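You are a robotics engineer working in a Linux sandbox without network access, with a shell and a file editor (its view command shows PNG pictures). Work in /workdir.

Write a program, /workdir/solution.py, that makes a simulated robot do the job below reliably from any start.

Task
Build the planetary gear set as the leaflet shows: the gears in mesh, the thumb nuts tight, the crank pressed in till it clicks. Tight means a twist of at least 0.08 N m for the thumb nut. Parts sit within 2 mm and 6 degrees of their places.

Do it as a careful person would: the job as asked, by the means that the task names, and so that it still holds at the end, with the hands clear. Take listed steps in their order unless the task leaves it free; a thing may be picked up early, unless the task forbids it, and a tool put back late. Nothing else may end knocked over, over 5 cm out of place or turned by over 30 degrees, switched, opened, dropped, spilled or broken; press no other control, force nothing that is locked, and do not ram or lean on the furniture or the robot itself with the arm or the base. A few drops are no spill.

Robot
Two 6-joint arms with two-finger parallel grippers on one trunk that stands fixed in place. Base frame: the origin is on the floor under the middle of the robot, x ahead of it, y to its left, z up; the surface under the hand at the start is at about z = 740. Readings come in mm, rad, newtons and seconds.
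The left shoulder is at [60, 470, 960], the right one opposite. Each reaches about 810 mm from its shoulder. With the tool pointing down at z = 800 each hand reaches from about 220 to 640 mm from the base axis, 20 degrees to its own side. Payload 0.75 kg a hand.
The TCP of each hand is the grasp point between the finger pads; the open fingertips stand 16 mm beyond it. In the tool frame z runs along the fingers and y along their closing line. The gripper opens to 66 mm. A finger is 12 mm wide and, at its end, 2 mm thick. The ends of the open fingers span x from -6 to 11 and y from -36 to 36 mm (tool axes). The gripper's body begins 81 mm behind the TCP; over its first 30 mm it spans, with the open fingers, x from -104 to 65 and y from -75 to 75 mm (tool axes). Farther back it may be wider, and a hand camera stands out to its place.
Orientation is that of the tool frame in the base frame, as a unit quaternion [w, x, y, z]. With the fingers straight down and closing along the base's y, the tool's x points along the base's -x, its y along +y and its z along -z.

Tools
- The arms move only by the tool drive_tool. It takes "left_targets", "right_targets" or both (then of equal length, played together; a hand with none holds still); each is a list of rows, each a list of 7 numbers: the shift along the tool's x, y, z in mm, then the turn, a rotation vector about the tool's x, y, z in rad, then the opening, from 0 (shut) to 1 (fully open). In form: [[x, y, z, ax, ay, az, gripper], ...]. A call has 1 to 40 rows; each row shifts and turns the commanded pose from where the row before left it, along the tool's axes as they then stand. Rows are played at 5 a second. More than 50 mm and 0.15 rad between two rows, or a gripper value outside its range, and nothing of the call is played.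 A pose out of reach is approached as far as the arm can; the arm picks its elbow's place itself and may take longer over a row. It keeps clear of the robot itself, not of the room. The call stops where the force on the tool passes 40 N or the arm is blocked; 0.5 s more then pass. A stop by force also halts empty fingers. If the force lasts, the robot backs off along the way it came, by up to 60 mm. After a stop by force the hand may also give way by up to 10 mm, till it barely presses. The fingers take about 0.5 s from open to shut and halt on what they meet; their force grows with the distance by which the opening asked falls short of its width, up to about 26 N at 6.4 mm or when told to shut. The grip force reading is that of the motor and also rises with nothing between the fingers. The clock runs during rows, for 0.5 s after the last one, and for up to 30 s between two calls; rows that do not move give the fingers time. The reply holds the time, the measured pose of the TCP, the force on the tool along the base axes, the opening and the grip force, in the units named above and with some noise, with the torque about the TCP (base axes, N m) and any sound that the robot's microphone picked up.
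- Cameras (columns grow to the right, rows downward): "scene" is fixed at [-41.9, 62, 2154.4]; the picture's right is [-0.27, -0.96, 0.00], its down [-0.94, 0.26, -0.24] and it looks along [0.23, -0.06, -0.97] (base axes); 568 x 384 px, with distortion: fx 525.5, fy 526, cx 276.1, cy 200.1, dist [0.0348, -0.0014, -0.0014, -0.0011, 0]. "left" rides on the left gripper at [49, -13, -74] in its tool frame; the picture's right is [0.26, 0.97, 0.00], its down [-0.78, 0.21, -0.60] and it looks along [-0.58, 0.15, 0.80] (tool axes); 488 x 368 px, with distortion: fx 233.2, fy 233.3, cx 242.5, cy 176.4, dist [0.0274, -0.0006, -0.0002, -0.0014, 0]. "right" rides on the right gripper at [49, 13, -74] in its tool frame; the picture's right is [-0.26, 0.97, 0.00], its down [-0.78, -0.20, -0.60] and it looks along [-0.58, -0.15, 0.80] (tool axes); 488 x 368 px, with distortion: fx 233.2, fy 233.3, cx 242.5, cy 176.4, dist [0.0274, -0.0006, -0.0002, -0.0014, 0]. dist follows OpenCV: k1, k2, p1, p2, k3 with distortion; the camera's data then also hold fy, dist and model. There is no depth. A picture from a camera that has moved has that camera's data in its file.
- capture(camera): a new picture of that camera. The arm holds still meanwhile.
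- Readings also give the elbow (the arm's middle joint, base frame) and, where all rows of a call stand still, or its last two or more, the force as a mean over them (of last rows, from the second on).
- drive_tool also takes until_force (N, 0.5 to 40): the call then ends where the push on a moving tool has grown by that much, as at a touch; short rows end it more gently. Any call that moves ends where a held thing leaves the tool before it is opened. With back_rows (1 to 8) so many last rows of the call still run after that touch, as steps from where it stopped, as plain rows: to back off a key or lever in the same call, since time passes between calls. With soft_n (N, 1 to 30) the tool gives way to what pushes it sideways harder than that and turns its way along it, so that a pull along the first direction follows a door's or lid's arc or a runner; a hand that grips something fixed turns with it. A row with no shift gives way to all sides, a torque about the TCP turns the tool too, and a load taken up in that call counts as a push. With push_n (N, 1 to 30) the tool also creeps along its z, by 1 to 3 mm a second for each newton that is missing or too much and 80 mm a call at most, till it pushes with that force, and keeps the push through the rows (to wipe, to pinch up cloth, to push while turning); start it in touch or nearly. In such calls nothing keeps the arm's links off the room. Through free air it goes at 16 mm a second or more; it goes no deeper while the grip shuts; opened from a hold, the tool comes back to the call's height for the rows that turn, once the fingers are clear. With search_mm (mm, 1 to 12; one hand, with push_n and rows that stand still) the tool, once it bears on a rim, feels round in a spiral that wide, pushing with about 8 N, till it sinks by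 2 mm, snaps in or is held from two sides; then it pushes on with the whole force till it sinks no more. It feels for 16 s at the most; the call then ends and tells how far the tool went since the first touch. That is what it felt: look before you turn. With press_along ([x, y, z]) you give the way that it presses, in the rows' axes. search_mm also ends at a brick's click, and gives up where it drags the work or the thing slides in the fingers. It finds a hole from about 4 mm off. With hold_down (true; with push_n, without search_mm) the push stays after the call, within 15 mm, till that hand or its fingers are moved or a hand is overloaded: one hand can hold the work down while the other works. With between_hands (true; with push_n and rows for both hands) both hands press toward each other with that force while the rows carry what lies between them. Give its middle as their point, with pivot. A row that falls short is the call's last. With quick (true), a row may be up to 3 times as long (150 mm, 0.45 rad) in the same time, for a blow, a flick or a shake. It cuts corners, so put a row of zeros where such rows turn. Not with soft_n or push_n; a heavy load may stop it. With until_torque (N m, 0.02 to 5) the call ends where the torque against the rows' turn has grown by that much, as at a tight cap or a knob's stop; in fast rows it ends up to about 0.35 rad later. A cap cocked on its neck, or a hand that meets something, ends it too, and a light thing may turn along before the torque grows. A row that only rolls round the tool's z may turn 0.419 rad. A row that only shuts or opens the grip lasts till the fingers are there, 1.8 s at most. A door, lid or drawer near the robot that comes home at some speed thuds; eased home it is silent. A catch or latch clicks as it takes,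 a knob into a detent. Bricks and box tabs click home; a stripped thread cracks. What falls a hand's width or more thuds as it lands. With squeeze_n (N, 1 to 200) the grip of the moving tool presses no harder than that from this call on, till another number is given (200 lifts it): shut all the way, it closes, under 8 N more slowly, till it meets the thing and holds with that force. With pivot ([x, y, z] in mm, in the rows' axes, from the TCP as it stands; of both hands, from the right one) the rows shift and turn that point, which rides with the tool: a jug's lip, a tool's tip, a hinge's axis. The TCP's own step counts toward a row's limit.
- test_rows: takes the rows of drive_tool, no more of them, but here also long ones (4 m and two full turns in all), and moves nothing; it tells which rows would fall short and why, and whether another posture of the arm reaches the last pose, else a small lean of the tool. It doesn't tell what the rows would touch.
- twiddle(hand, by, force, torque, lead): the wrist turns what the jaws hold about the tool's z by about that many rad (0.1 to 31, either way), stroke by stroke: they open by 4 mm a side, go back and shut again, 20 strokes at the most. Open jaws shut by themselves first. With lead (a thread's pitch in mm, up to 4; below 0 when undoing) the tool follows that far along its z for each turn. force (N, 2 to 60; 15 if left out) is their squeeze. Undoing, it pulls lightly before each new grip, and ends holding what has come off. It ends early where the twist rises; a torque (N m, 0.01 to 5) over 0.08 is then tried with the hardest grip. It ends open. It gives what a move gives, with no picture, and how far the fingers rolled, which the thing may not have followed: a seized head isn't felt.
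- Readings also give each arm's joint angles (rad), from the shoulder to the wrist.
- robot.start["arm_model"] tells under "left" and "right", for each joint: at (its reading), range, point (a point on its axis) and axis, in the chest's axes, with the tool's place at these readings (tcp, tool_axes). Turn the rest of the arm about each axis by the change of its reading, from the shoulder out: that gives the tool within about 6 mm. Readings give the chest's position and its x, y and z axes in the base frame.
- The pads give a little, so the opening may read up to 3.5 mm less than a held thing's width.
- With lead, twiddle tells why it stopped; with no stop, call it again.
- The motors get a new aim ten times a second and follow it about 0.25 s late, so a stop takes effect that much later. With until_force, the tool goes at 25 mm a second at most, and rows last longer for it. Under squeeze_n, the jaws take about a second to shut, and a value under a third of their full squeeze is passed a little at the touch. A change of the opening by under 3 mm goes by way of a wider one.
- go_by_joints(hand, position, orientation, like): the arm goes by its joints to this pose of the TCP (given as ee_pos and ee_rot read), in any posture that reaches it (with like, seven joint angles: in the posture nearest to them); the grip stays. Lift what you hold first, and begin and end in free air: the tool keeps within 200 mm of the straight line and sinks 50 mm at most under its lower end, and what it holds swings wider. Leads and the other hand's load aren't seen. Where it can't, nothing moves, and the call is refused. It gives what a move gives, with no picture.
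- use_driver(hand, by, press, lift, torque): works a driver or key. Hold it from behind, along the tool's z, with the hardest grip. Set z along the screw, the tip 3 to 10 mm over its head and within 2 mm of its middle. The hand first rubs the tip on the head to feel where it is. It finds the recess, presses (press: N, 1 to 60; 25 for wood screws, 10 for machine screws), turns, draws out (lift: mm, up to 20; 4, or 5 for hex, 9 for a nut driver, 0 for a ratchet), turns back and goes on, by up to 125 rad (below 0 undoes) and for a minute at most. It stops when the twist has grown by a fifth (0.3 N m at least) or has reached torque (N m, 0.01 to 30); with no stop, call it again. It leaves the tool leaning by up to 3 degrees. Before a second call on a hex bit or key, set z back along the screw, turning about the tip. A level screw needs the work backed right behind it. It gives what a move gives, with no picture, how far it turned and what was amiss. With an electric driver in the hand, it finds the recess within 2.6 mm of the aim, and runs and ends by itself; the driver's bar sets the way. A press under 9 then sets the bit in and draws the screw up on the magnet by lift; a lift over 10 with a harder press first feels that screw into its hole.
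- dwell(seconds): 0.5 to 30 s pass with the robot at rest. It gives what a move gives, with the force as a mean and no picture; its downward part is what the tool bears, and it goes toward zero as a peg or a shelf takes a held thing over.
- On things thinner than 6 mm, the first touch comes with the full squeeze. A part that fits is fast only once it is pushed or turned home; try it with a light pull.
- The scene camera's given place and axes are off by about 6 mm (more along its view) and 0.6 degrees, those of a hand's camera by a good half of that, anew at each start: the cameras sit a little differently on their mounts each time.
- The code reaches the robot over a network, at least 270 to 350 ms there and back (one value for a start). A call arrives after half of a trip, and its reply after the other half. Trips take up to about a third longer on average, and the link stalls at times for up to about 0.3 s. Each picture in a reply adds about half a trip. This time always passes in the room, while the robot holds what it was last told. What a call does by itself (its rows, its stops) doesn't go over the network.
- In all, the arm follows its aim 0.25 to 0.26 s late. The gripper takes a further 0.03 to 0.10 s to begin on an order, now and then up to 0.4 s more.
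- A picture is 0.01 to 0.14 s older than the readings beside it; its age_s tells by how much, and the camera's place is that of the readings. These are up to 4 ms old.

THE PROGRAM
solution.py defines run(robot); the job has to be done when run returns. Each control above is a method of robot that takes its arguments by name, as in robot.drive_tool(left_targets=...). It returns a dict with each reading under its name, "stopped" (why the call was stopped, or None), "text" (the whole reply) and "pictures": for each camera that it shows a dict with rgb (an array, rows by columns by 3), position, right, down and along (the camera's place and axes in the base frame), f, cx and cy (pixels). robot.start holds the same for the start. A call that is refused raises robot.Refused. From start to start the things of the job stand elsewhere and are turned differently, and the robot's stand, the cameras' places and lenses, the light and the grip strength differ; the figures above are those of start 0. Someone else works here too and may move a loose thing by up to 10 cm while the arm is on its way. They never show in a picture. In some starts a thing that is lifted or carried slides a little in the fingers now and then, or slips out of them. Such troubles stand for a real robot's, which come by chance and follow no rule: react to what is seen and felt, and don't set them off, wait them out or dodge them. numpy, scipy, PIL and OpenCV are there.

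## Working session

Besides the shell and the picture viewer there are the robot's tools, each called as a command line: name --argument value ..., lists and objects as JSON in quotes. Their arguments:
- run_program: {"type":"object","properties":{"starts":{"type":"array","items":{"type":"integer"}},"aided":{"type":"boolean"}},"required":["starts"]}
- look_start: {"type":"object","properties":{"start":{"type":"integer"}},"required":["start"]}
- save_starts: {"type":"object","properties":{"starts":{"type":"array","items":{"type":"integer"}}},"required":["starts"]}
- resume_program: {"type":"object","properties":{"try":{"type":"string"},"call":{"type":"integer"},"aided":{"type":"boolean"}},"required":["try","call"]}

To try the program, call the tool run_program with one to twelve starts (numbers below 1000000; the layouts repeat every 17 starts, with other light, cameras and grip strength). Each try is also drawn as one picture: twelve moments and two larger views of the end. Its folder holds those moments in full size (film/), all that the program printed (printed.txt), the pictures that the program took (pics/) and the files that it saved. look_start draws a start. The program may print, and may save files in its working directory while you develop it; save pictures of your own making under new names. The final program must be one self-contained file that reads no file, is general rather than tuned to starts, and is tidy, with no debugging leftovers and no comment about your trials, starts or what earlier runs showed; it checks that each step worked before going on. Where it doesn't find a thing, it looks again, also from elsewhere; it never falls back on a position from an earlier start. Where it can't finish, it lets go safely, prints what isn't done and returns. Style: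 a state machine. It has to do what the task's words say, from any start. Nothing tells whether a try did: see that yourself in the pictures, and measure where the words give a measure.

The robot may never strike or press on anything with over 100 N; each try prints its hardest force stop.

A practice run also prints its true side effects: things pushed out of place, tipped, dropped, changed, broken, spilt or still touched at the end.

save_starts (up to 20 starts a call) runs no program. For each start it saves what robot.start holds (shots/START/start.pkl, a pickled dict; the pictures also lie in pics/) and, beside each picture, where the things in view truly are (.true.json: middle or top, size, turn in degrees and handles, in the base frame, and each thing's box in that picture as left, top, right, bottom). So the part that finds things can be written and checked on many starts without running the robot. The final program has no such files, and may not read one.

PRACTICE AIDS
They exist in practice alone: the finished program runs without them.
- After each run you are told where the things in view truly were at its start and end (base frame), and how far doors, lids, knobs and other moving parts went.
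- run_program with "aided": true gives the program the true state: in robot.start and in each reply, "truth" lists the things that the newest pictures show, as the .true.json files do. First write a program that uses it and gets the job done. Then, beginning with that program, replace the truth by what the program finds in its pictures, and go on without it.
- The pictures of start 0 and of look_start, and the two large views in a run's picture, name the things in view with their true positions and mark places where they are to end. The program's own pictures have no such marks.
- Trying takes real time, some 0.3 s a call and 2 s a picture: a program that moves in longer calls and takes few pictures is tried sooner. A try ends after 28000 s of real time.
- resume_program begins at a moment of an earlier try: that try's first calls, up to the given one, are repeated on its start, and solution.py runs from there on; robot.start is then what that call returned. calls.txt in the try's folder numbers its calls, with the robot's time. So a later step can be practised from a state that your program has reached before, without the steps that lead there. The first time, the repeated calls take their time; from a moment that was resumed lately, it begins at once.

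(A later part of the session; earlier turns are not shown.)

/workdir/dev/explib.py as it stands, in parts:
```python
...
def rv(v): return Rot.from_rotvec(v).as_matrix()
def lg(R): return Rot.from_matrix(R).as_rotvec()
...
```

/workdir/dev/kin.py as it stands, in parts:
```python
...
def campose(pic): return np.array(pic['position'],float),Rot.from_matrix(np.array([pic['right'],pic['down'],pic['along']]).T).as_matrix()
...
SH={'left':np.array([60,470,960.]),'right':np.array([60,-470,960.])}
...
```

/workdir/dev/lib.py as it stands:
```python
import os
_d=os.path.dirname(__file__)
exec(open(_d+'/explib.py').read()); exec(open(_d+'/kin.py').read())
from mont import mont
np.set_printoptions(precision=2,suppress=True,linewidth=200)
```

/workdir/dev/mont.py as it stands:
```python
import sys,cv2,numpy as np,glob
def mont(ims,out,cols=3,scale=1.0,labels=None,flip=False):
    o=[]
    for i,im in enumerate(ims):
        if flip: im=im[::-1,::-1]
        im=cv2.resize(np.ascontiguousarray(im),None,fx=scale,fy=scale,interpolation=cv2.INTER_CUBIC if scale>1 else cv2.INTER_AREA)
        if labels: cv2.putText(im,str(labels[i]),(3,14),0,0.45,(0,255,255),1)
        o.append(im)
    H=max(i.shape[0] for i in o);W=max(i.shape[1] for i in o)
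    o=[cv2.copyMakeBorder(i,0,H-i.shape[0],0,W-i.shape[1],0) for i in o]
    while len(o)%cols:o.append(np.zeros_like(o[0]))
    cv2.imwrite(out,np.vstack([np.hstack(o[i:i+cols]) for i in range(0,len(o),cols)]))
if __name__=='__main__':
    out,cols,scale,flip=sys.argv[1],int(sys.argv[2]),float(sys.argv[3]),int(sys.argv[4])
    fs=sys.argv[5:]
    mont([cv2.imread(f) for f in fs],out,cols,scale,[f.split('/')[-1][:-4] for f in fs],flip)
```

run_program --starts '[3,6,11,15]' --aided true

```text
start 3: the program ran to its end; ended at 91 s after 69 calls; force stops 0; side effects: none; picture: runs/005_start3/film.png
truly, at the start (base frame, mm): gear set base middle [388.0, 29.0, 775.0], turned -96.0 degrees; ball bearing middle [306.0, 321.0, 756.0], turned -90.0 degrees; ball bearing middle [306.0, 276.0, 756.0], turned -90.0 degrees; ball bearing middle [306.0, 231.0, 756.0], turned -90.0 degrees; ball bearing middle [306.0, 186.0, 756.0], turned -90.0 degrees; ring gear middle [418.0, -140.0, 747.0], turned -175.0 degrees; planet gear middle [245.0, -154.0, 751.0], turned 72.0 degrees; spacer sleeve middle [530.0, 229.0, 753.0], turned 91.0 degrees; planet gear middle [405.0, -306.0, 751.0], turned 31.0 degrees; spacer sleeve middle [516.0, -22.0, 753.0], turned 99.0 degrees; planet gear middle [315.0, -326.0, 751.0], turned 151.0 degrees; spacer sleeve middle [273.0, 380.0, 753.0], turned 109.0 degrees; guide roller middle [465.0, 171.0, 750.0], turned -78.0 degrees; guide roller middle [249.0, 271.0, 750.0], turned -83.0 degrees; guide roller middle [225.0, 342.0, 750.0], turned -175.0 degrees; sun gear middle [500.0, 320.0, 763.0], turned -49.0 degrees
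truly, at the end (base frame, mm): gear set base middle [388.0, 29.0, 775.0], turned -96.0 degrees; ball bearing middle [306.0, 321.0, 756.0], turned -90.0 degrees; ball bearing middle [306.0, 276.0, 756.0], turned -90.0 degrees; ball bearing middle [306.0, 231.0, 756.0], turned -90.0 degrees; ball bearing middle [306.0, 186.0, 756.0], turned -90.0 degrees; ring gear middle [418.0, -140.0, 747.0], turned -175.0 degrees; planet gear middle [245.0, -154.0, 751.0], turned 72.0 degrees; spacer sleeve middle [530.0, 229.0, 753.0], turned 91.0 degrees; planet gear middle [405.0, -306.0, 751.0], turned 31.0 degrees; spacer sleeve middle [516.0, -22.0, 753.0], turned 99.0 degrees; planet gear middle [315.0, -326.0, 751.0], turned 151.0 degrees; spacer sleeve middle [273.0, 380.0, 753.0], turned 109.0 degrees; guide roller middle [465.0, 171.0, 750.0], turned -78.0 degrees; guide roller middle [249.0, 271.0, 750.0], turned -83.0 degrees; guide roller middle [225.0, 342.0, 750.0], turned -175.0 degrees; sun gear middle [500.0, 320.0, 763.0], turned -49.0 degrees
drive_tool 64.67280793190002 34
capture 37.62881636619568 35
1797975024.0504131 1797975126.3706913

start 6: the program ran to its end; ended at 92 s after 69 calls; force stops 0; side effects: none; picture: runs/005_start6/film.png
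truly, at the start (base frame, mm): gear set base middle [414.0, 2.0, 775.0], turned -87.0 degrees; ball bearing middle [461.0, 281.0, 756.0], turned -76.0 degrees; ball bearing middle [473.0, 238.0, 756.0], turned -76.0 degrees; ball bearing middle [484.0, 194.0, 756.0], turned -76.0 degrees; ball bearing middle [495.0, 151.0, 756.0], turned -76.0 degrees; ring gear middle [483.0, -186.0, 747.0], turned 144.0 degrees; planet gear middle [283.0, -168.0, 751.0], turned -144.0 degrees; spacer sleeve middle [348.0, 376.0, 753.0], turned 40.0 degrees; planet gear middle [250.0, -72.0, 751.0], turned 151.0 degrees; spacer sleeve middle [296.0, 58.0, 753.0], turned -154.0 degrees; planet gear middle [337.0, -278.0, 751.0], turned 16.0 degrees; spacer sleeve middle [392.0, 357.0, 753.0], turned -54.0 degrees; guide roller middle [298.0, 330.0, 750.0], turned 148.0 degrees; guide roller middle [585.0, -2.0, 750.0], turned -152.0 degrees; guide roller middle [243.0, 57.0, 750.0], turned 108.0 degrees; sun gear middle [238.0, 169.0, 763.0], turned -45.0 degrees
truly, at the end (base frame, mm): gear set base middle [414.0, 2.0, 775.0], turned -87.0 degrees; ball bearing middle [461.0, 281.0, 756.0], turned -76.0 degrees; ball bearing middle [473.0, 238.0, 756.0], turned -76.0 degrees; ball bearing middle [484.0, 194.0, 756.0], turned -76.0 degrees; ball bearing middle [495.0, 151.0, 756.0], turned -76.0 degrees; ring gear middle [483.0, -186.0, 747.0], turned 144.0 degrees; planet gear middle [283.0, -168.0, 751.0], turned -144.0 degrees; spacer sleeve middle [348.0, 376.0, 753.0], turned 40.0 degrees; planet gear middle [250.0, -72.0, 751.0], turned 151.0 degrees; spacer sleeve middle [296.0, 58.0, 753.0], turned -154.0 degrees; planet gear middle [337.0, -278.0, 751.0], turned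 16.0 degrees; spacer sleeve middle [392.0, 357.0, 753.0], turned -54.0 degrees; guide roller middle [298.0, 330.0, 750.0], turned 148.0 degrees; guide roller middle [585.0, -2.0, 750.0], turned -152.0 degrees; guide roller middle [243.0, 57.0, 750.0], turned 108.0 degrees; sun gear middle [238.0, 169.0, 763.0], turned -45.0 degrees
drive_tool 64.70547986030579 34
capture 38.30767846107483 35
1797975023.9913225 1797975127.0232673

start 11: the program ran to its end; ended at 92 s after 69 calls; force stops 0; side effects: none; picture: runs/005_start11/film.png
truly, at the start (base frame, mm): gear set base middle [440.0, 45.0, 775.0], turned 23.0 degrees; ball bearing middle [413.0, 332.0, 756.0], turned -91.0 degrees; ball bearing middle [412.0, 287.0, 756.0], turned -91.0 degrees; ball bearing middle [411.0, 242.0, 756.0], turned -91.0 degrees; ball bearing middle [410.0, 197.0, 756.0], turned -91.0 degrees; ring gear middle [530.0, -139.0, 747.0], turned 178.0 degrees; planet gear middle [313.0, -191.0, 751.0], turned -37.0 degrees; spacer sleeve middle [320.0, 202.0, 753.0], turned -144.0 degrees; planet gear middle [359.0, -265.0, 751.0], turned 15.0 degrees; spacer sleeve middle [588.0, 85.0, 753.0], turned 25.0 degrees; spacer sleeve middle [340.0, 311.0, 753.0], turned -30.0 degrees; guide roller middle [267.0, -31.0, 750.0], turned 35.0 degrees; guide roller middle [284.0, 317.0, 750.0], turned -165.0 degrees; guide roller middle [510.0, 436.0, 750.0], turned -104.0 degrees; sun gear middle [253.0, 234.0, 763.0], turned -145.0 degrees; spider plate middle [596.0, -286.0, 744.0], turned -137.0 degrees
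truly, at the end (base frame, mm): gear set base middle [440.0, 45.0, 775.0], turned 23.0 degrees; ball bearing middle [413.0, 332.0, 756.0], turned -91.0 degrees; ball bearing middle [412.0, 287.0, 756.0], turned -91.0 degrees; ball bearing middle [411.0, 242.0, 756.0], turned -91.0 degrees; ball bearing middle [410.0, 197.0, 756.0], turned -91.0 degrees; ring gear middle [530.0, -139.0, 747.0], turned 178.0 degrees; planet gear middle [313.0, -191.0, 751.0], turned -37.0 degrees; spacer sleeve middle [320.0, 202.0, 753.0], turned -144.0 degrees; planet gear middle [359.0, -265.0, 751.0], turned 15.0 degrees; spacer sleeve middle [588.0, 85.0, 753.0], turned 25.0 degrees; planet gear middle [429.0, -337.0, 751.0], turned -87.0 degrees; spacer sleeve middle [340.0, 311.0, 753.0], turned -30.0 degrees; guide roller middle [267.0, -31.0, 750.0], turned 35.0 degrees; guide roller middle [284.0, 317.0, 750.0], turned -165.0 degrees; guide roller middle [510.0, 436.0, 750.0], turned -104.0 degrees; sun gear middle [253.0, 234.0, 763.0], turned -145.0 degrees
drive_tool 64.43330407142639 34
capture 38.8990159034729 35
1797975025.4320517 1797975128.7837524

start 15: the program ran to its end; ended at 99 s after 69 calls; force stops 0; side effects: none; picture: runs/005_start15/film.png
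truly, at the start (base frame, mm): gear set base middle [423.0, 27.0, 775.0], turned -178.0 degrees; ball bearing middle [411.0, 286.0, 756.0], turned -88.0 degrees; ball bearing middle [412.0, 241.0, 756.0], turned -88.0 degrees; ball bearing middle [414.0, 196.0, 756.0], turned -88.0 degrees; ball bearing middle [415.0, 151.0, 756.0], turned -88.0 degrees; ring gear middle [517.0, -157.0, 747.0], turned -77.0 degrees; planet gear middle [229.0, -321.0, 751.0], turned -48.0 degrees; spacer sleeve middle [467.0, 184.0, 759.0], turned 97.0 degrees; planet gear middle [350.0, -365.0, 751.0], turned -3.0 degrees; spacer sleeve middle [360.0, 135.0, 753.0], turned 10.0 degrees; spacer sleeve middle [290.0, 330.0, 753.0], turned -14.0 degrees; guide roller middle [514.0, 382.0, 750.0], turned 147.0 degrees; guide roller middle [218.0, 307.0, 750.0], turned -29.0 degrees; guide roller middle [601.0, 185.0, 750.0], turned -1.0 degrees; sun gear middle [317.0, 209.0, 763.0], turned -104.0 degrees; spider plate middle [344.0, -155.0, 744.0], turned -89.0 degrees
truly, at the end (base frame, mm): gear set base middle [423.0, 27.0, 775.0], turned -178.0 degrees; ball bearing middle [412.0, 241.0, 756.0], turned -88.0 degrees; ball bearing middle [414.0, 196.0, 756.0], turned -88.0 degrees; ring gear middle [517.0, -157.0, 747.0], turned -77.0 degrees; planet gear middle [229.0, -321.0, 751.0], turned -48.0 degrees; planet gear middle [350.0, -365.0, 751.0], turned -3.0 degrees; planet gear middle [472.0, -312.0, 751.0], turned 78.0 degrees; spacer sleeve middle [290.0, 330.0, 753.0], turned -14.0 degrees; guide roller middle [514.0, 382.0, 750.0], turned 147.0 degrees; guide roller middle [218.0, 307.0, 750.0], turned -29.0 degrees; guide roller middle [601.0, 185.0, 750.0], turned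 -1.0 degrees; sun gear middle [317.0, 209.0, 763.0], turned -104.0 degrees; spider plate middle [344.0, -155.0, 744.0], turned -89.0 degrees; thumb nut middle [230.0, 26.0, 747.0], turned 42.0 degrees; thumb nut middle [255.0, -124.0, 747.0], turned -153.0 degrees; thumb nut middle [289.0, 46.0, 747.0], turned -128.0 degrees
drive_tool 68.963702917099 34
capture 40.86082482337952 35
1797975019.0219293 1797975128.8656085
```

```bash
cd /workdir && cat >> dev/lib.py <<'EOF'
def load(run):
    L=pickle.load(open(f'/workdir/runs/{run}/log.pkl','rb'));out=[];last=L[0][2]
    for n,k,o in L:
        if 'left_ee_pos' in o: last=o
        if n=='capture':
            p=o['pictures'][k['camera']];p['cam']=k['camera'];p['rd']=last;p['truth']=o.get('truth');out.append(p)
    return L,out
def bgr(p,flip=True,gam=1.):
    im=p['rgb'][...,::-1]
    if gam!=1: im=(255*(im/255.)**gam).astype('u1')
    return np.ascontiguousarray(im[::-1,::-1] if flip else im)
EOF
cat > /tmp/a.py <<'EOF'
import sys; sys.path.insert(0,'dev')
from lib import *
ims=[]
for s in (3,6,11,15):
    L,P=load(f'005_start{s}')
    ims+=[bgr(P[i],i!=2) for i in (2,4,5,18)]
mont(ims,'v/a.png',4,.85)
ims=[]
for h in('left','right'):
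    A=np.array([cv2.imread(f'shots/{i}/pics/000_{h}.png')[::-1,::-1].mean(2)<50 for i in range(17)]).mean(0)
    ims.append(cv2.cvtColor((255-A*255).astype('u1'),8)[100:300,100:400])
mont(ims,'v/b.png',2,2.5)
EOF
python3 /tmp/a.py
```

```text
(no output)
```

View /workdir/v/a.png

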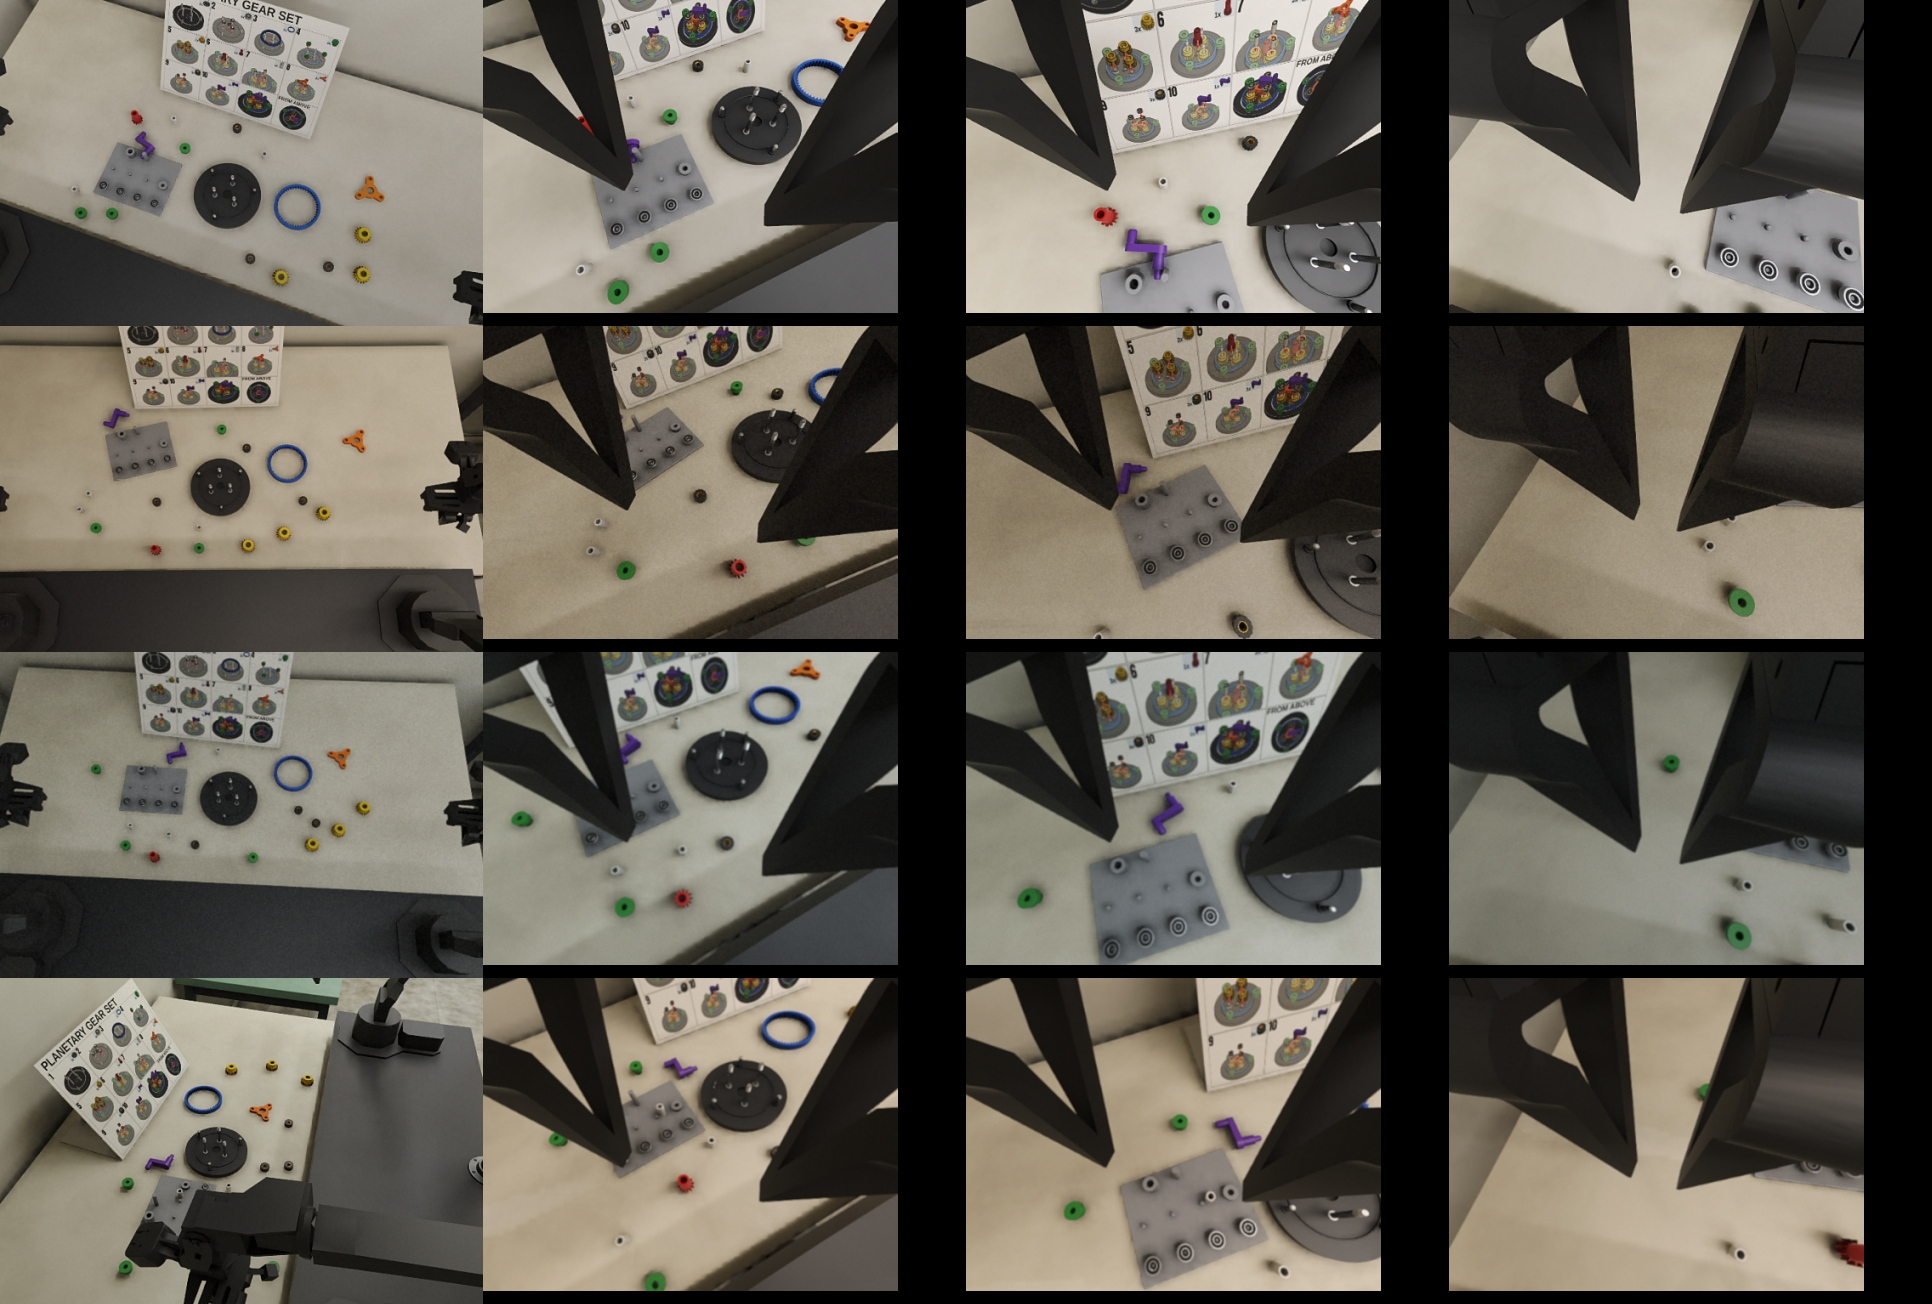

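View /workdir/v/b.png

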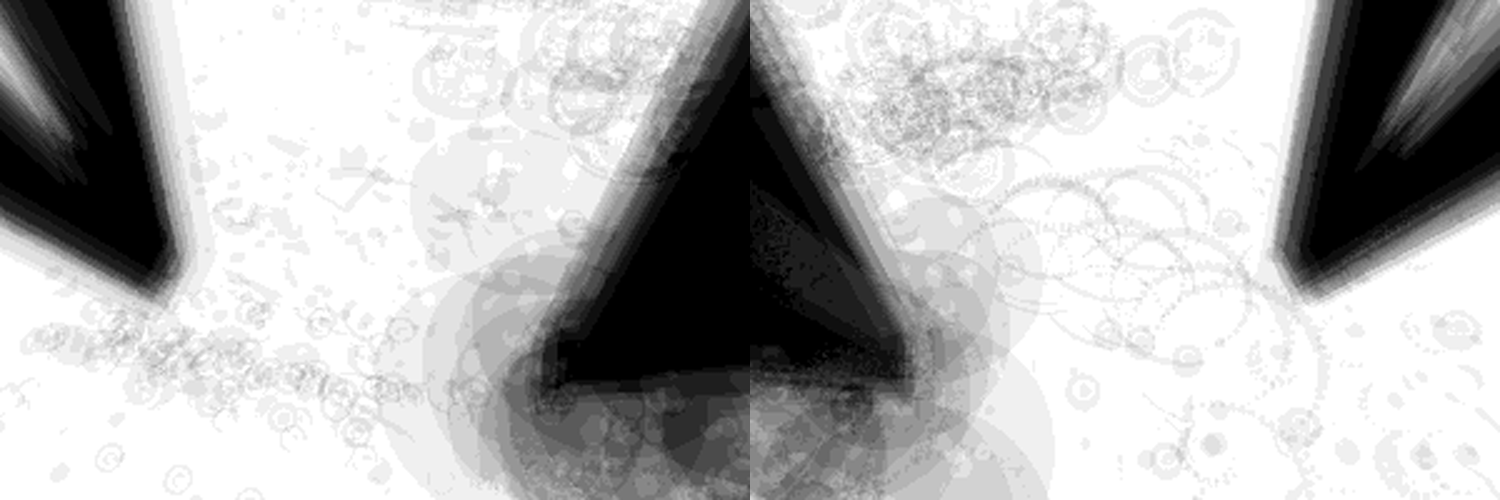

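```bash
cd /workdir && mkdir -p src && cat > dev/vis0.py <<'EOF'
class View:
    def __init__(s,pic,pose=None):
        s.pic=pic;s.img=pic['rgb'].astype('f4');s.c,s.C=pose or campose(pic);s.h,s.w=s.img.shape[:2];s.mask=np.ones((s.h,s.w),bool)
    def project(s,P):
        pic=s.pic;Q=(np.asarray(P,float)-s.c)@s.C;z=np.maximum(Q[...,2],1);x=np.clip(Q[...,0]/z,-3,3);y=np.clip(Q[...,1]/z,-3,3);k1,k2,p1,p2,_=pic['dist'];r=x*x+y*y;g=1+k1*r+k2*r*r
        return np.stack([(x*g+2*p1*x*y+p2*(r+2*x*x))*pic['f']+pic['cx'],(y*g+p1*(r+2*y*y)+2*p2*x*y)*pic['fy']+pic['cy']],-1)
    def sees(s,uv):
        u=np.round(uv).astype(int);ok=(u[:,0]>2)&(u[:,0]<s.w-3)&(u[:,1]>2)&(u[:,1]<s.h-3)
        ok[ok]=s.mask[u[ok,1],u[ok,0]];return ok
    def sample(s,uv,img=None):
        sh=uv.shape[:-1];m=uv.reshape(sh[0],-1,2).astype('f4')
        o=cv2.remap(s.img if img is None else img,m,None,cv2.INTER_CUBIC,borderMode=cv2.BORDER_REPLICATE);return o.reshape(sh+o.shape[2:])
def circle(xy,r,z,pol=0,n=None):
    n=n or int(np.clip(r*4,20,120));a=np.arange(n)*2*np.pi/n;e=np.c_[np.cos(a),np.sin(a),0*a]
    return np.c_[e*r+[*xy,z],-e[:,1],e[:,0],0*a,e,np.full(n,pol)]
def side(c,xy,r,z0,z1,pol=0,n=8):
    d=c[:2]-xy;out=[]
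    for sg in(1,-1):
        a=np.arctan2(d[1],d[0])+sg*np.arccos(min(1,r/np.hypot(*d)));e=np.array([np.cos(a),np.sin(a),0])
        out+=[np.r_[e*r+[*xy,z],0,0,1,e,pol] for z in np.linspace(z0,z1,n)]
    return np.array(out)
def hidden(P,c,tubes,eps=.25):
    D=c-P;hid=np.zeros(len(P),bool);dz=np.where(np.abs(D[:,2])<1e-6,1e-6,D[:,2]);a=(D[:,:2]**2).sum(1)+1e-9
    for x,y,ri,ro,z0,z1 in tubes:
        ta,tb=(z0+eps-P[:,2])/dz,(z1-eps-P[:,2])/dz;t0=np.clip(np.minimum(ta,tb),0,1);t1=np.clip(np.maximum(ta,tb),0,1)
        q=P[:,:2]-[x,y];b=(q*D[:,:2]).sum(1);cc=(q*q).sum(1);f=lambda t:a*t*t+2*b*t+cc
        hid|=(t1>t0)&(f(np.clip(-b/a,t0,t1))<(ro-eps)**2)&(np.maximum(f(t0),f(t1))>(ri+eps)**2)
    return hid
G0=dict(R=82,h=17,rw=6.3,zw=19,rs=3.9,zt0=59,rt=2.8,zt=70.8,Rp=65.3,zp=40,rp=3,rk=11.1,rr=53,zc=69.5)
def base_model(c,g):
    S=[circle((0,0),g['R'],g['h'],1),circle((0,0),g['R'],0,1),circle((0,0),g['rk'],g['h'],1)];T=[(0,0,-1,g['R'],0,g['h'])]
    for k in range(3):
        a=np.radians(90+120*k);e=np.array([np.cos(a),np.sin(a)]);s=30*e;p=-g['Rp']*e
        S+=[circle(s,g['rw'],g['zw'],-1),circle(s,g['rs'],g['zt0'],-1),circle(s,g['rs'],g['zc'],-1.5),side(c,s,g['rs'],g['zt0']+1,g['zc']-.5,-1,6),circle(s,g['rt'],g['zt'],-1.6),circle(p,g['rp'],g['zp'],-1)]
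        T+=[(*s,-1,4,0,69),(*p,-1,4,0,39)]
    ids=np.concatenate([np.full(len(s),i if i<3 else 3+(i-3)%6) for i,s in enumerate(S)]);S=np.vstack(S)
    ok=~hidden(S[:,:3],c,T);d=c-S[:,:3];d/=np.linalg.norm(d,axis=1)[:,None];fr=(d*S[:,6:9]).sum(1)
    ok&=~((ids==0)&(fr>0));ok&=~((ids==1)&(fr<0.05));ok&=~((ids==4)&(fr<0.05))
    ok&=~((ids==5)&((fr>0)|(fr+d[:,2]<0)));ok&=~((ids==7)&(fr+d[:,2]>0))
    return S,ids,ok
def normals(v,S):
    uv=v.project(S[:,:3]);t=v.project(S[:,:3]+.1*S[:,3:6])-uv;t/=np.linalg.norm(t,axis=1)[:,None]+1e-9
    n=np.c_[t[:,1],-t[:,0]];n*=np.where(((v.project(S[:,:3]+.1*S[:,6:9])-uv)*n).sum(1)<0,-1,1)[:,None]
    return uv,t,n
def find_edges(v,S,W):
    uv,t,n=normals(v,S);s=np.arange(-W-1,W+1.01,.5)
    I=v.sample(uv[:,None,None]+s[None,:,None,None]*n[:,None,None]+np.array([-1,0,1])[None,None,:,None]*t[:,None,None]).mean((2,3))
    g=np.maximum((I[:,2:]-I[:,:-2])*np.sign(S[:,9:10]),0);s=s[1:-1]
    pk=(g[:,1:-1]>=g[:,2:])&(g[:,1:-1]>g[:,:-2]);sc=pk*g[:,1:-1]*np.exp(-.5*(s[1:-1]/(.7*W))**2)
    j=sc.argmax(1)+1;i=np.arange(len(S));a,b,c=g[i,j-1],g[i,j],g[i,j+1]
    off=s[j]+.25*(a-c)/np.minimum(a-2*b+c,-1e-6)*(sc.max(1)>0)
    w=np.clip((b-2)/10,0,1)*(sc.max(1)>0)
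    return uv+off[:,None]*n,n,w
def track(v,g,Ws=(10,6,4,2.5,2,2)):
    for W in Ws:
        S,ids,ok=base_model(v.c,g);ok&=v.sees(v.project(S[:,:3]));idx=np.flatnonzero(ok);S=S[ok]
        m,n,w=find_edges(v,S,W);w=w*np.where(ids[ok]==8,.2,1)
        for it in range(4):
            c,C=v.c,v.C;r=((m-v.project(S[:,:3]))*n).sum(1);J=[]
            for k in range(6):
                d=np.eye(6)[k]*.01;v.c=c+d[:3];v.C=rv(d[3:]/57.3)@C;J.append((r-((m-v.project(S[:,:3]))*n).sum(1))*100)
            J=np.array(J).T;ww=w/(1+(r/(W/5))**2);H=J.T@(J*ww[:,None]);d=np.linalg.solve(H+np.diag([.05]*3+[.5]*3),J.T@(ww*r))
            v.c=c+d[:3];v.C=rv(d[3:]/57.3)@C
    v.obs=(idx,m,n,w);v.H=H;v.q=(w*(np.abs(r)<.7)).mean();return v.q
def coarse(v,g,rng=40):
    gr=cv2.GaussianBlur(v.img.mean(2),(0,0),2.);gx=cv2.Sobel(gr,-1,1,0)/8;gy=cv2.Sobel(gr,-1,0,1)/8;m=np.hypot(gx,gy)+3;F=np.pad(np.dstack([gx/m,gy/m])*v.mask[...,None],((rng+1,)*2,(rng+1,)*2,(0,0)))
    best=(-1,);c0,C0=v.c,v.C;dist=np.linalg.norm(c0-[0,0,30])
    for a in(-4,0,4):
      for b in(-4,0,4):
       for e in (-3,0,3):
        Q=rv(np.radians([a,b,e]));v.c=Q@c0;v.C=Q@C0
        S,ids,ok=base_model(v.c,g);ok&=v.sees(v.project(S[:,:3]));S=S[ok][::2];uv,t,n=normals(v,S);n*=np.sign(S[:,9:]);A=0
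        for (x,y),nn in zip(np.round(uv).astype(int),n): A=A+F[y+1:y+2*rng+2:2,x+1:x+2*rng+2:2]@nn
        j=np.unravel_index(A.argmax(),A.shape)
        if A.max()>best[0]:
            z=((np.array([0,0,30])-v.c)@v.C)[2]
            best=(A.max(),v.c-v.C@np.array([2*j[1]-rng,2*j[0]-rng,0])*z/v.pic['f'],v.C)
    v.c,v.C=best[1:]
def overlay(v,P,k=2,col=(0,255,0)):
    im=cv2.resize(bgr(v.pic,False,.7),None,fx=k,fy=k,interpolation=cv2.INTER_CUBIC)
    for u in v.project(P): cv2.circle(im,tuple(np.round((u+.5)*k-.5).astype(int)),1,col,-1)
    return im[::-1,::-1]
EOF
cat > /tmp/b.py <<'EOF'
import sys; sys.path.insert(0,'dev')
from lib import *
exec(open('dev/vis0.py').read())
FM={h:cv2.dilate((np.array([cv2.imread(f'shots/{i}/pics/000_{h}.png').mean(2)<62 for i in range(17)]).mean(0)>.6).astype('u1'),np.ones((15,15)))==0 for h in SH}
V=[];ims=[]
for s in (3,6,11,15):
    L,P=load(f'005_start{s}');t=L[0][2]['truth'][0];B=np.array([*t['centre'][:2],740]);RB=rv([0,0,np.radians(t['yaw'])])
    for i in list(range(6,18))+list(range(22,34)):
        c,C=campose(P[i]);v=View(P[i],(RB.T@(c-B),RB.T@C));v.mask=FM[P[i]['cam']];v.s=s;v.B=B;v.RB=RB;v.i=i;v.am=L[0][2]['arm_model']
        coarse(v,G0);q=track(v,G0);V.append(v)
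        print(s,i,round(q,2),RB@v.c+B-c,np.degrees(lg(RB@v.C@C.T)))
pickle.dump([v.__dict__ for v in V],open('/tmp/V.pkl','wb'))
EOF
time python3 /tmp/b.py
```

```text
3 6 0.81 [ 4.79  2.37 -3.29] [-1.61  2.06  2.55]
3 7 0.77 [ 5.23  6.92 -1.45] [-1.52  1.83  2.54]
3 8 0.78 [ 0.48  1.38 -5.19] [-1.29  2.12  2.81]
3 9 0.79 [ 5.53  3.75 -3.11] [-1.58  2.02  3.05]
3 10 0.78 [ 6.57  0.45 -0.69] [-1.61  2.12  3.29]
3 11 0.79 [ 5.36  1.88 -2.29] [-1.83  1.98  3.24]
3 12 0.79 [ 5.37  1.97 -2.43] [-1.63  2.03  3.19]
3 13 0.83 [ 5.62  1.18 -2.71] [-1.46  2.11  3.25]
3 14 0.78 [ 5.55  1.81 -2.48] [-1.64  2.03  3.16]
3 15 0.63 [ 7.47  2.5  -0.86] [-1.56  1.93  3.39]
3 16 0.78 [ 7.28  4.59 -2.54] [-1.57  1.85  3.28]
3 17 0.69 [ 4.5   0.36 -0.91] [-1.48  2.14  3.45]
3 22 0.82 [  6.25 -11.85   2.17] [-0.98  2.29  2.46]
3 23 0.79 [ 12.32 -10.61  -0.22] [-1.18  2.59  2.5 ]
3 24 0.82 [ 4.34 -6.71  0.73] [-1.29  2.1   2.55]
3 25 0.8 [ 5.08 -9.85  0.11] [-0.21  1.31  2.84]
3 26 0.85 [  8.51 -13.34  -1.18] [-2.34  1.43  1.19]
3 27 0.78 [  6.75 -11.66  -0.38] [-1.49  1.55  2.18]
3 28 0.8 [  6.48 -11.42  -0.33] [-1.38  1.72  2.26]
3 29 0.79 [  5.96 -11.43  -0.51] [-1.25  1.89  2.36]
3 30 0.79 [  6.38 -11.59  -0.38] [-1.37  1.72  2.24]
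3 31 0.6 [  7.69 -11.51  -3.13] [-1.95  1.    2.04]
3 32 0.71 [  7.69 -10.45  -1.55] [-0.7   1.5   2.88]
3 33 0.79 [  6.79 -11.04  -2.1 ] [-2.25  1.21  1.35]
6 6 0.8 [-8.18 -5.23 -1.1 ] [ 0.01 -2.76  4.41]
6 7 0.82 [-4.31 -7.99 -1.11] [ 0.15 -2.74  4.25]
6 8 0.78 [-6.72 -1.46  2.09] [ 0.1  -2.66  4.48]
6 9 0.77 [-8.49 -6.4  -0.05] [-2.75 -1.96  2.41]
6 10 0.76 [-8.33 -4.12 -0.93] [ 0.77 -0.14  3.81]
6 11 0.81 [-7.8  -5.76 -0.58] [-0.76 -1.56  3.88]
6 12 0.79 [-7.97 -5.31 -0.77] [-0.88 -1.6   3.65]
6 13 0.75 [-8.45 -5.53 -0.63] [-0.91 -1.52  3.7 ]
6 14 0.79 [-8.11 -5.44 -0.69] [-0.87 -1.55  3.67]
6 15 0.63 [-9.59 -5.67 -0.08] [-2.07 -0.04  2.34]
6 16 0.75 [-7.92 -7.37 -0.04] [-2.34 -1.5   2.34]
6 17 0.69 [-8.12 -2.7  -0.43] [ 0.01 -0.31  3.41]
6 22 0.81 [ 1.7   1.8  -5.37] [ 0.51 -0.38 -0.77]
6 23 0.88 [-2.8   5.06 -4.79] [ 0.42 -0.43 -0.79]
6 24 0.79 [-0.25 -3.5  -4.95] [ 0.53 -0.42 -0.7 ]
6 25 0.78 [ 2.17  3.71 -4.12] [ 0.37 -0.16 -0.9 ]
6 26 0.8 [ 3.95  2.81 -2.13] [ 0.96 -0.11 -0.4 ]
6 27 0.76 [ 2.8   3.19 -3.93] [ 0.65 -0.25 -0.75]
6 28 0.76 [ 3.08  2.99 -3.87] [ 0.69 -0.25 -0.79]
6 29 0.81 [ 2.97  2.34 -3.75] [ 0.66 -0.25 -0.93]
6 30 0.79 [ 2.94  2.94 -3.91] [ 0.67 -0.25 -0.8 ]
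6 31 0.61 [ 3.5   3.79 -1.35] [ 0.83 -0.06 -0.8 ]
6 32 0.77 [ 1.26  5.33 -2.47] [ 0.49 -0.14 -0.88]
6 33 0.73 [ 3.65  0.27 -2.9 ] [ 0.93 -0.2  -0.52]
11 6 0.72 [-0.03  3.11 -0.88] [-1.75 -1.21 -2.41]
11 7 0.68 [-4.55  2.86  1.08] [-0.78 -0.67 -2.58]
11 8 0.75 [-0.12 -2.76 -0.53] [-2.09 -0.52 -2.28]
11 9 0.7 [-0.81  0.89  0.83] [-0.43 -1.11 -2.28]
11 10 0.7 [ 1.08  1.29 -1.15] [-1.26 -2.5  -1.26]
11 11 0.78 [ 0.4   1.29 -0.43] [-1.06 -1.82 -1.86]
11 12 0.68 [ 0.75  1.57 -0.28] [-1.22 -1.7  -2.08]
11 13 0.69 [ 0.42  0.91 -0.2 ] [-1.19 -1.64 -2.11]
11 14 0.7 [ 0.83  1.47 -0.5 ] [-1.19 -1.69 -2.09]
11 15 0.55 [1.37 0.97 0.64] [-0.55 -2.35 -1.68]
11 16 0.66 [-1.18  2.01  0.3 ] [-0.17 -1.29 -2.21]
11 17 0.69 [ 1.95 -0.21  0.05] [-1.46 -2.23 -1.39]
11 22 0.85 [-1.75 -1.31  4.52] [-1.39 -0.17 -3.33]
11 23 0.79 [ 1.28 -4.71  4.83] [-1.37 -0.07 -3.08]
11 24 0.77 [1.06 1.79 2.3 ] [-1.54 -0.29 -3.29]
11 25 0.78 [-1.44 -3.13  2.84] [-1.49  1.53 -2.55]
11 26 0.84 [-2.96 -2.5   1.76] [ 0.14 -0.11 -3.13]
11 27 0.79 [-1.95 -2.53  2.75] [-0.93  0.38 -3.22]
11 28 0.79 [-1.92 -2.38  2.97] [-0.85  0.52 -3.14]
11 29 0.77 [-1.96 -2.3   2.92] [-0.79  0.55 -3.06]
11 30 0.76 [-2.19 -2.44  2.55] [-0.84  0.48 -3.08]
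11 31 0.6 [-2.76 -3.9   0.9 ] [-0.27  1.28 -2.03]
11 32 0.75 [-1.49 -4.83  2.49] [-1.13  1.36 -2.51]
11 33 0.74 [-1.95 -0.59  1.61] [-0.15  0.16 -3.05]
15 6 0.78 [-2.22 -4.86 -4.42] [ 0.38 -2.98 -2.46]
15 7 0.82 [-5.58 -3.42 -5.12] [ 0.97 -2.85 -2.24]
15 8 0.71 [-4.81 -8.57 -1.66] [ 0.34 -2.61 -2.22]
15 9 0.77 [-1.59 -8.15 -0.58] [ 0.92 -2.9  -3.53]
15 10 0.8 [-3.11 -6.16 -5.56] [ 0.75 -3.76 -2.21]
15 11 0.77 [-1.85 -6.02 -3.26] [ 0.81 -3.32 -2.8 ]
15 12 0.73 [-2.   -6.66 -3.41] [ 0.63 -3.39 -2.72]
15 13 0.75 [-2.05 -7.12 -3.55] [ 0.51 -3.39 -2.9 ]
15 14 0.74 [-1.92 -6.68 -3.75] [ 0.64 -3.43 -2.76]
15 15 0.59 [-2.53 -8.67 -1.36] [ 0.83 -3.57 -3.14]
15 16 0.7 [-2.59 -6.99 -2.37] [ 1.02 -3.08 -3.21]
15 17 0.68 [-2.07 -8.36 -2.81] [ 0.63 -3.46 -2.61]
15 22 0.77 [ 4.94 -5.84  2.34] [-0.92  0.19  2.91]
15 23 0.83 [5.64 0.74 2.17] [-1.1   0.27  2.99]
15 24 0.77 [-1.2  -6.26  0.81] [-1.11  0.08  2.97]
15 25 0.8 [ 4.54 -5.8  -0.61] [-0.66 -0.72  3.21]
15 26 0.82 [ 4.92 -5.92  2.67] [-2.04 -0.28  2.4 ]
15 27 0.8 [ 4.93 -5.77  1.45] [-1.38 -0.39  2.98]
15 28 0.83 [ 4.89 -5.93  1.15] [-1.33 -0.33  3.  ]
15 29 0.82 [ 4.96 -5.71  1.24] [-1.29 -0.2   3.02]
15 30 0.8 [ 4.96 -5.94  1.32] [-1.38 -0.28  2.99]
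15 31 0.69 [ 5.18 -6.2   0.13] [-1.72 -0.83  2.96]
15 32 0.71 [ 6.21 -3.77  0.95] [-0.9  -0.58  3.2 ]
15 33 0.78 [ 3.06 -7.28  0.43] [-1.94 -0.5   2.59]
real	0m11.861s
user	0m11.250s
sys	0m0.807s
```

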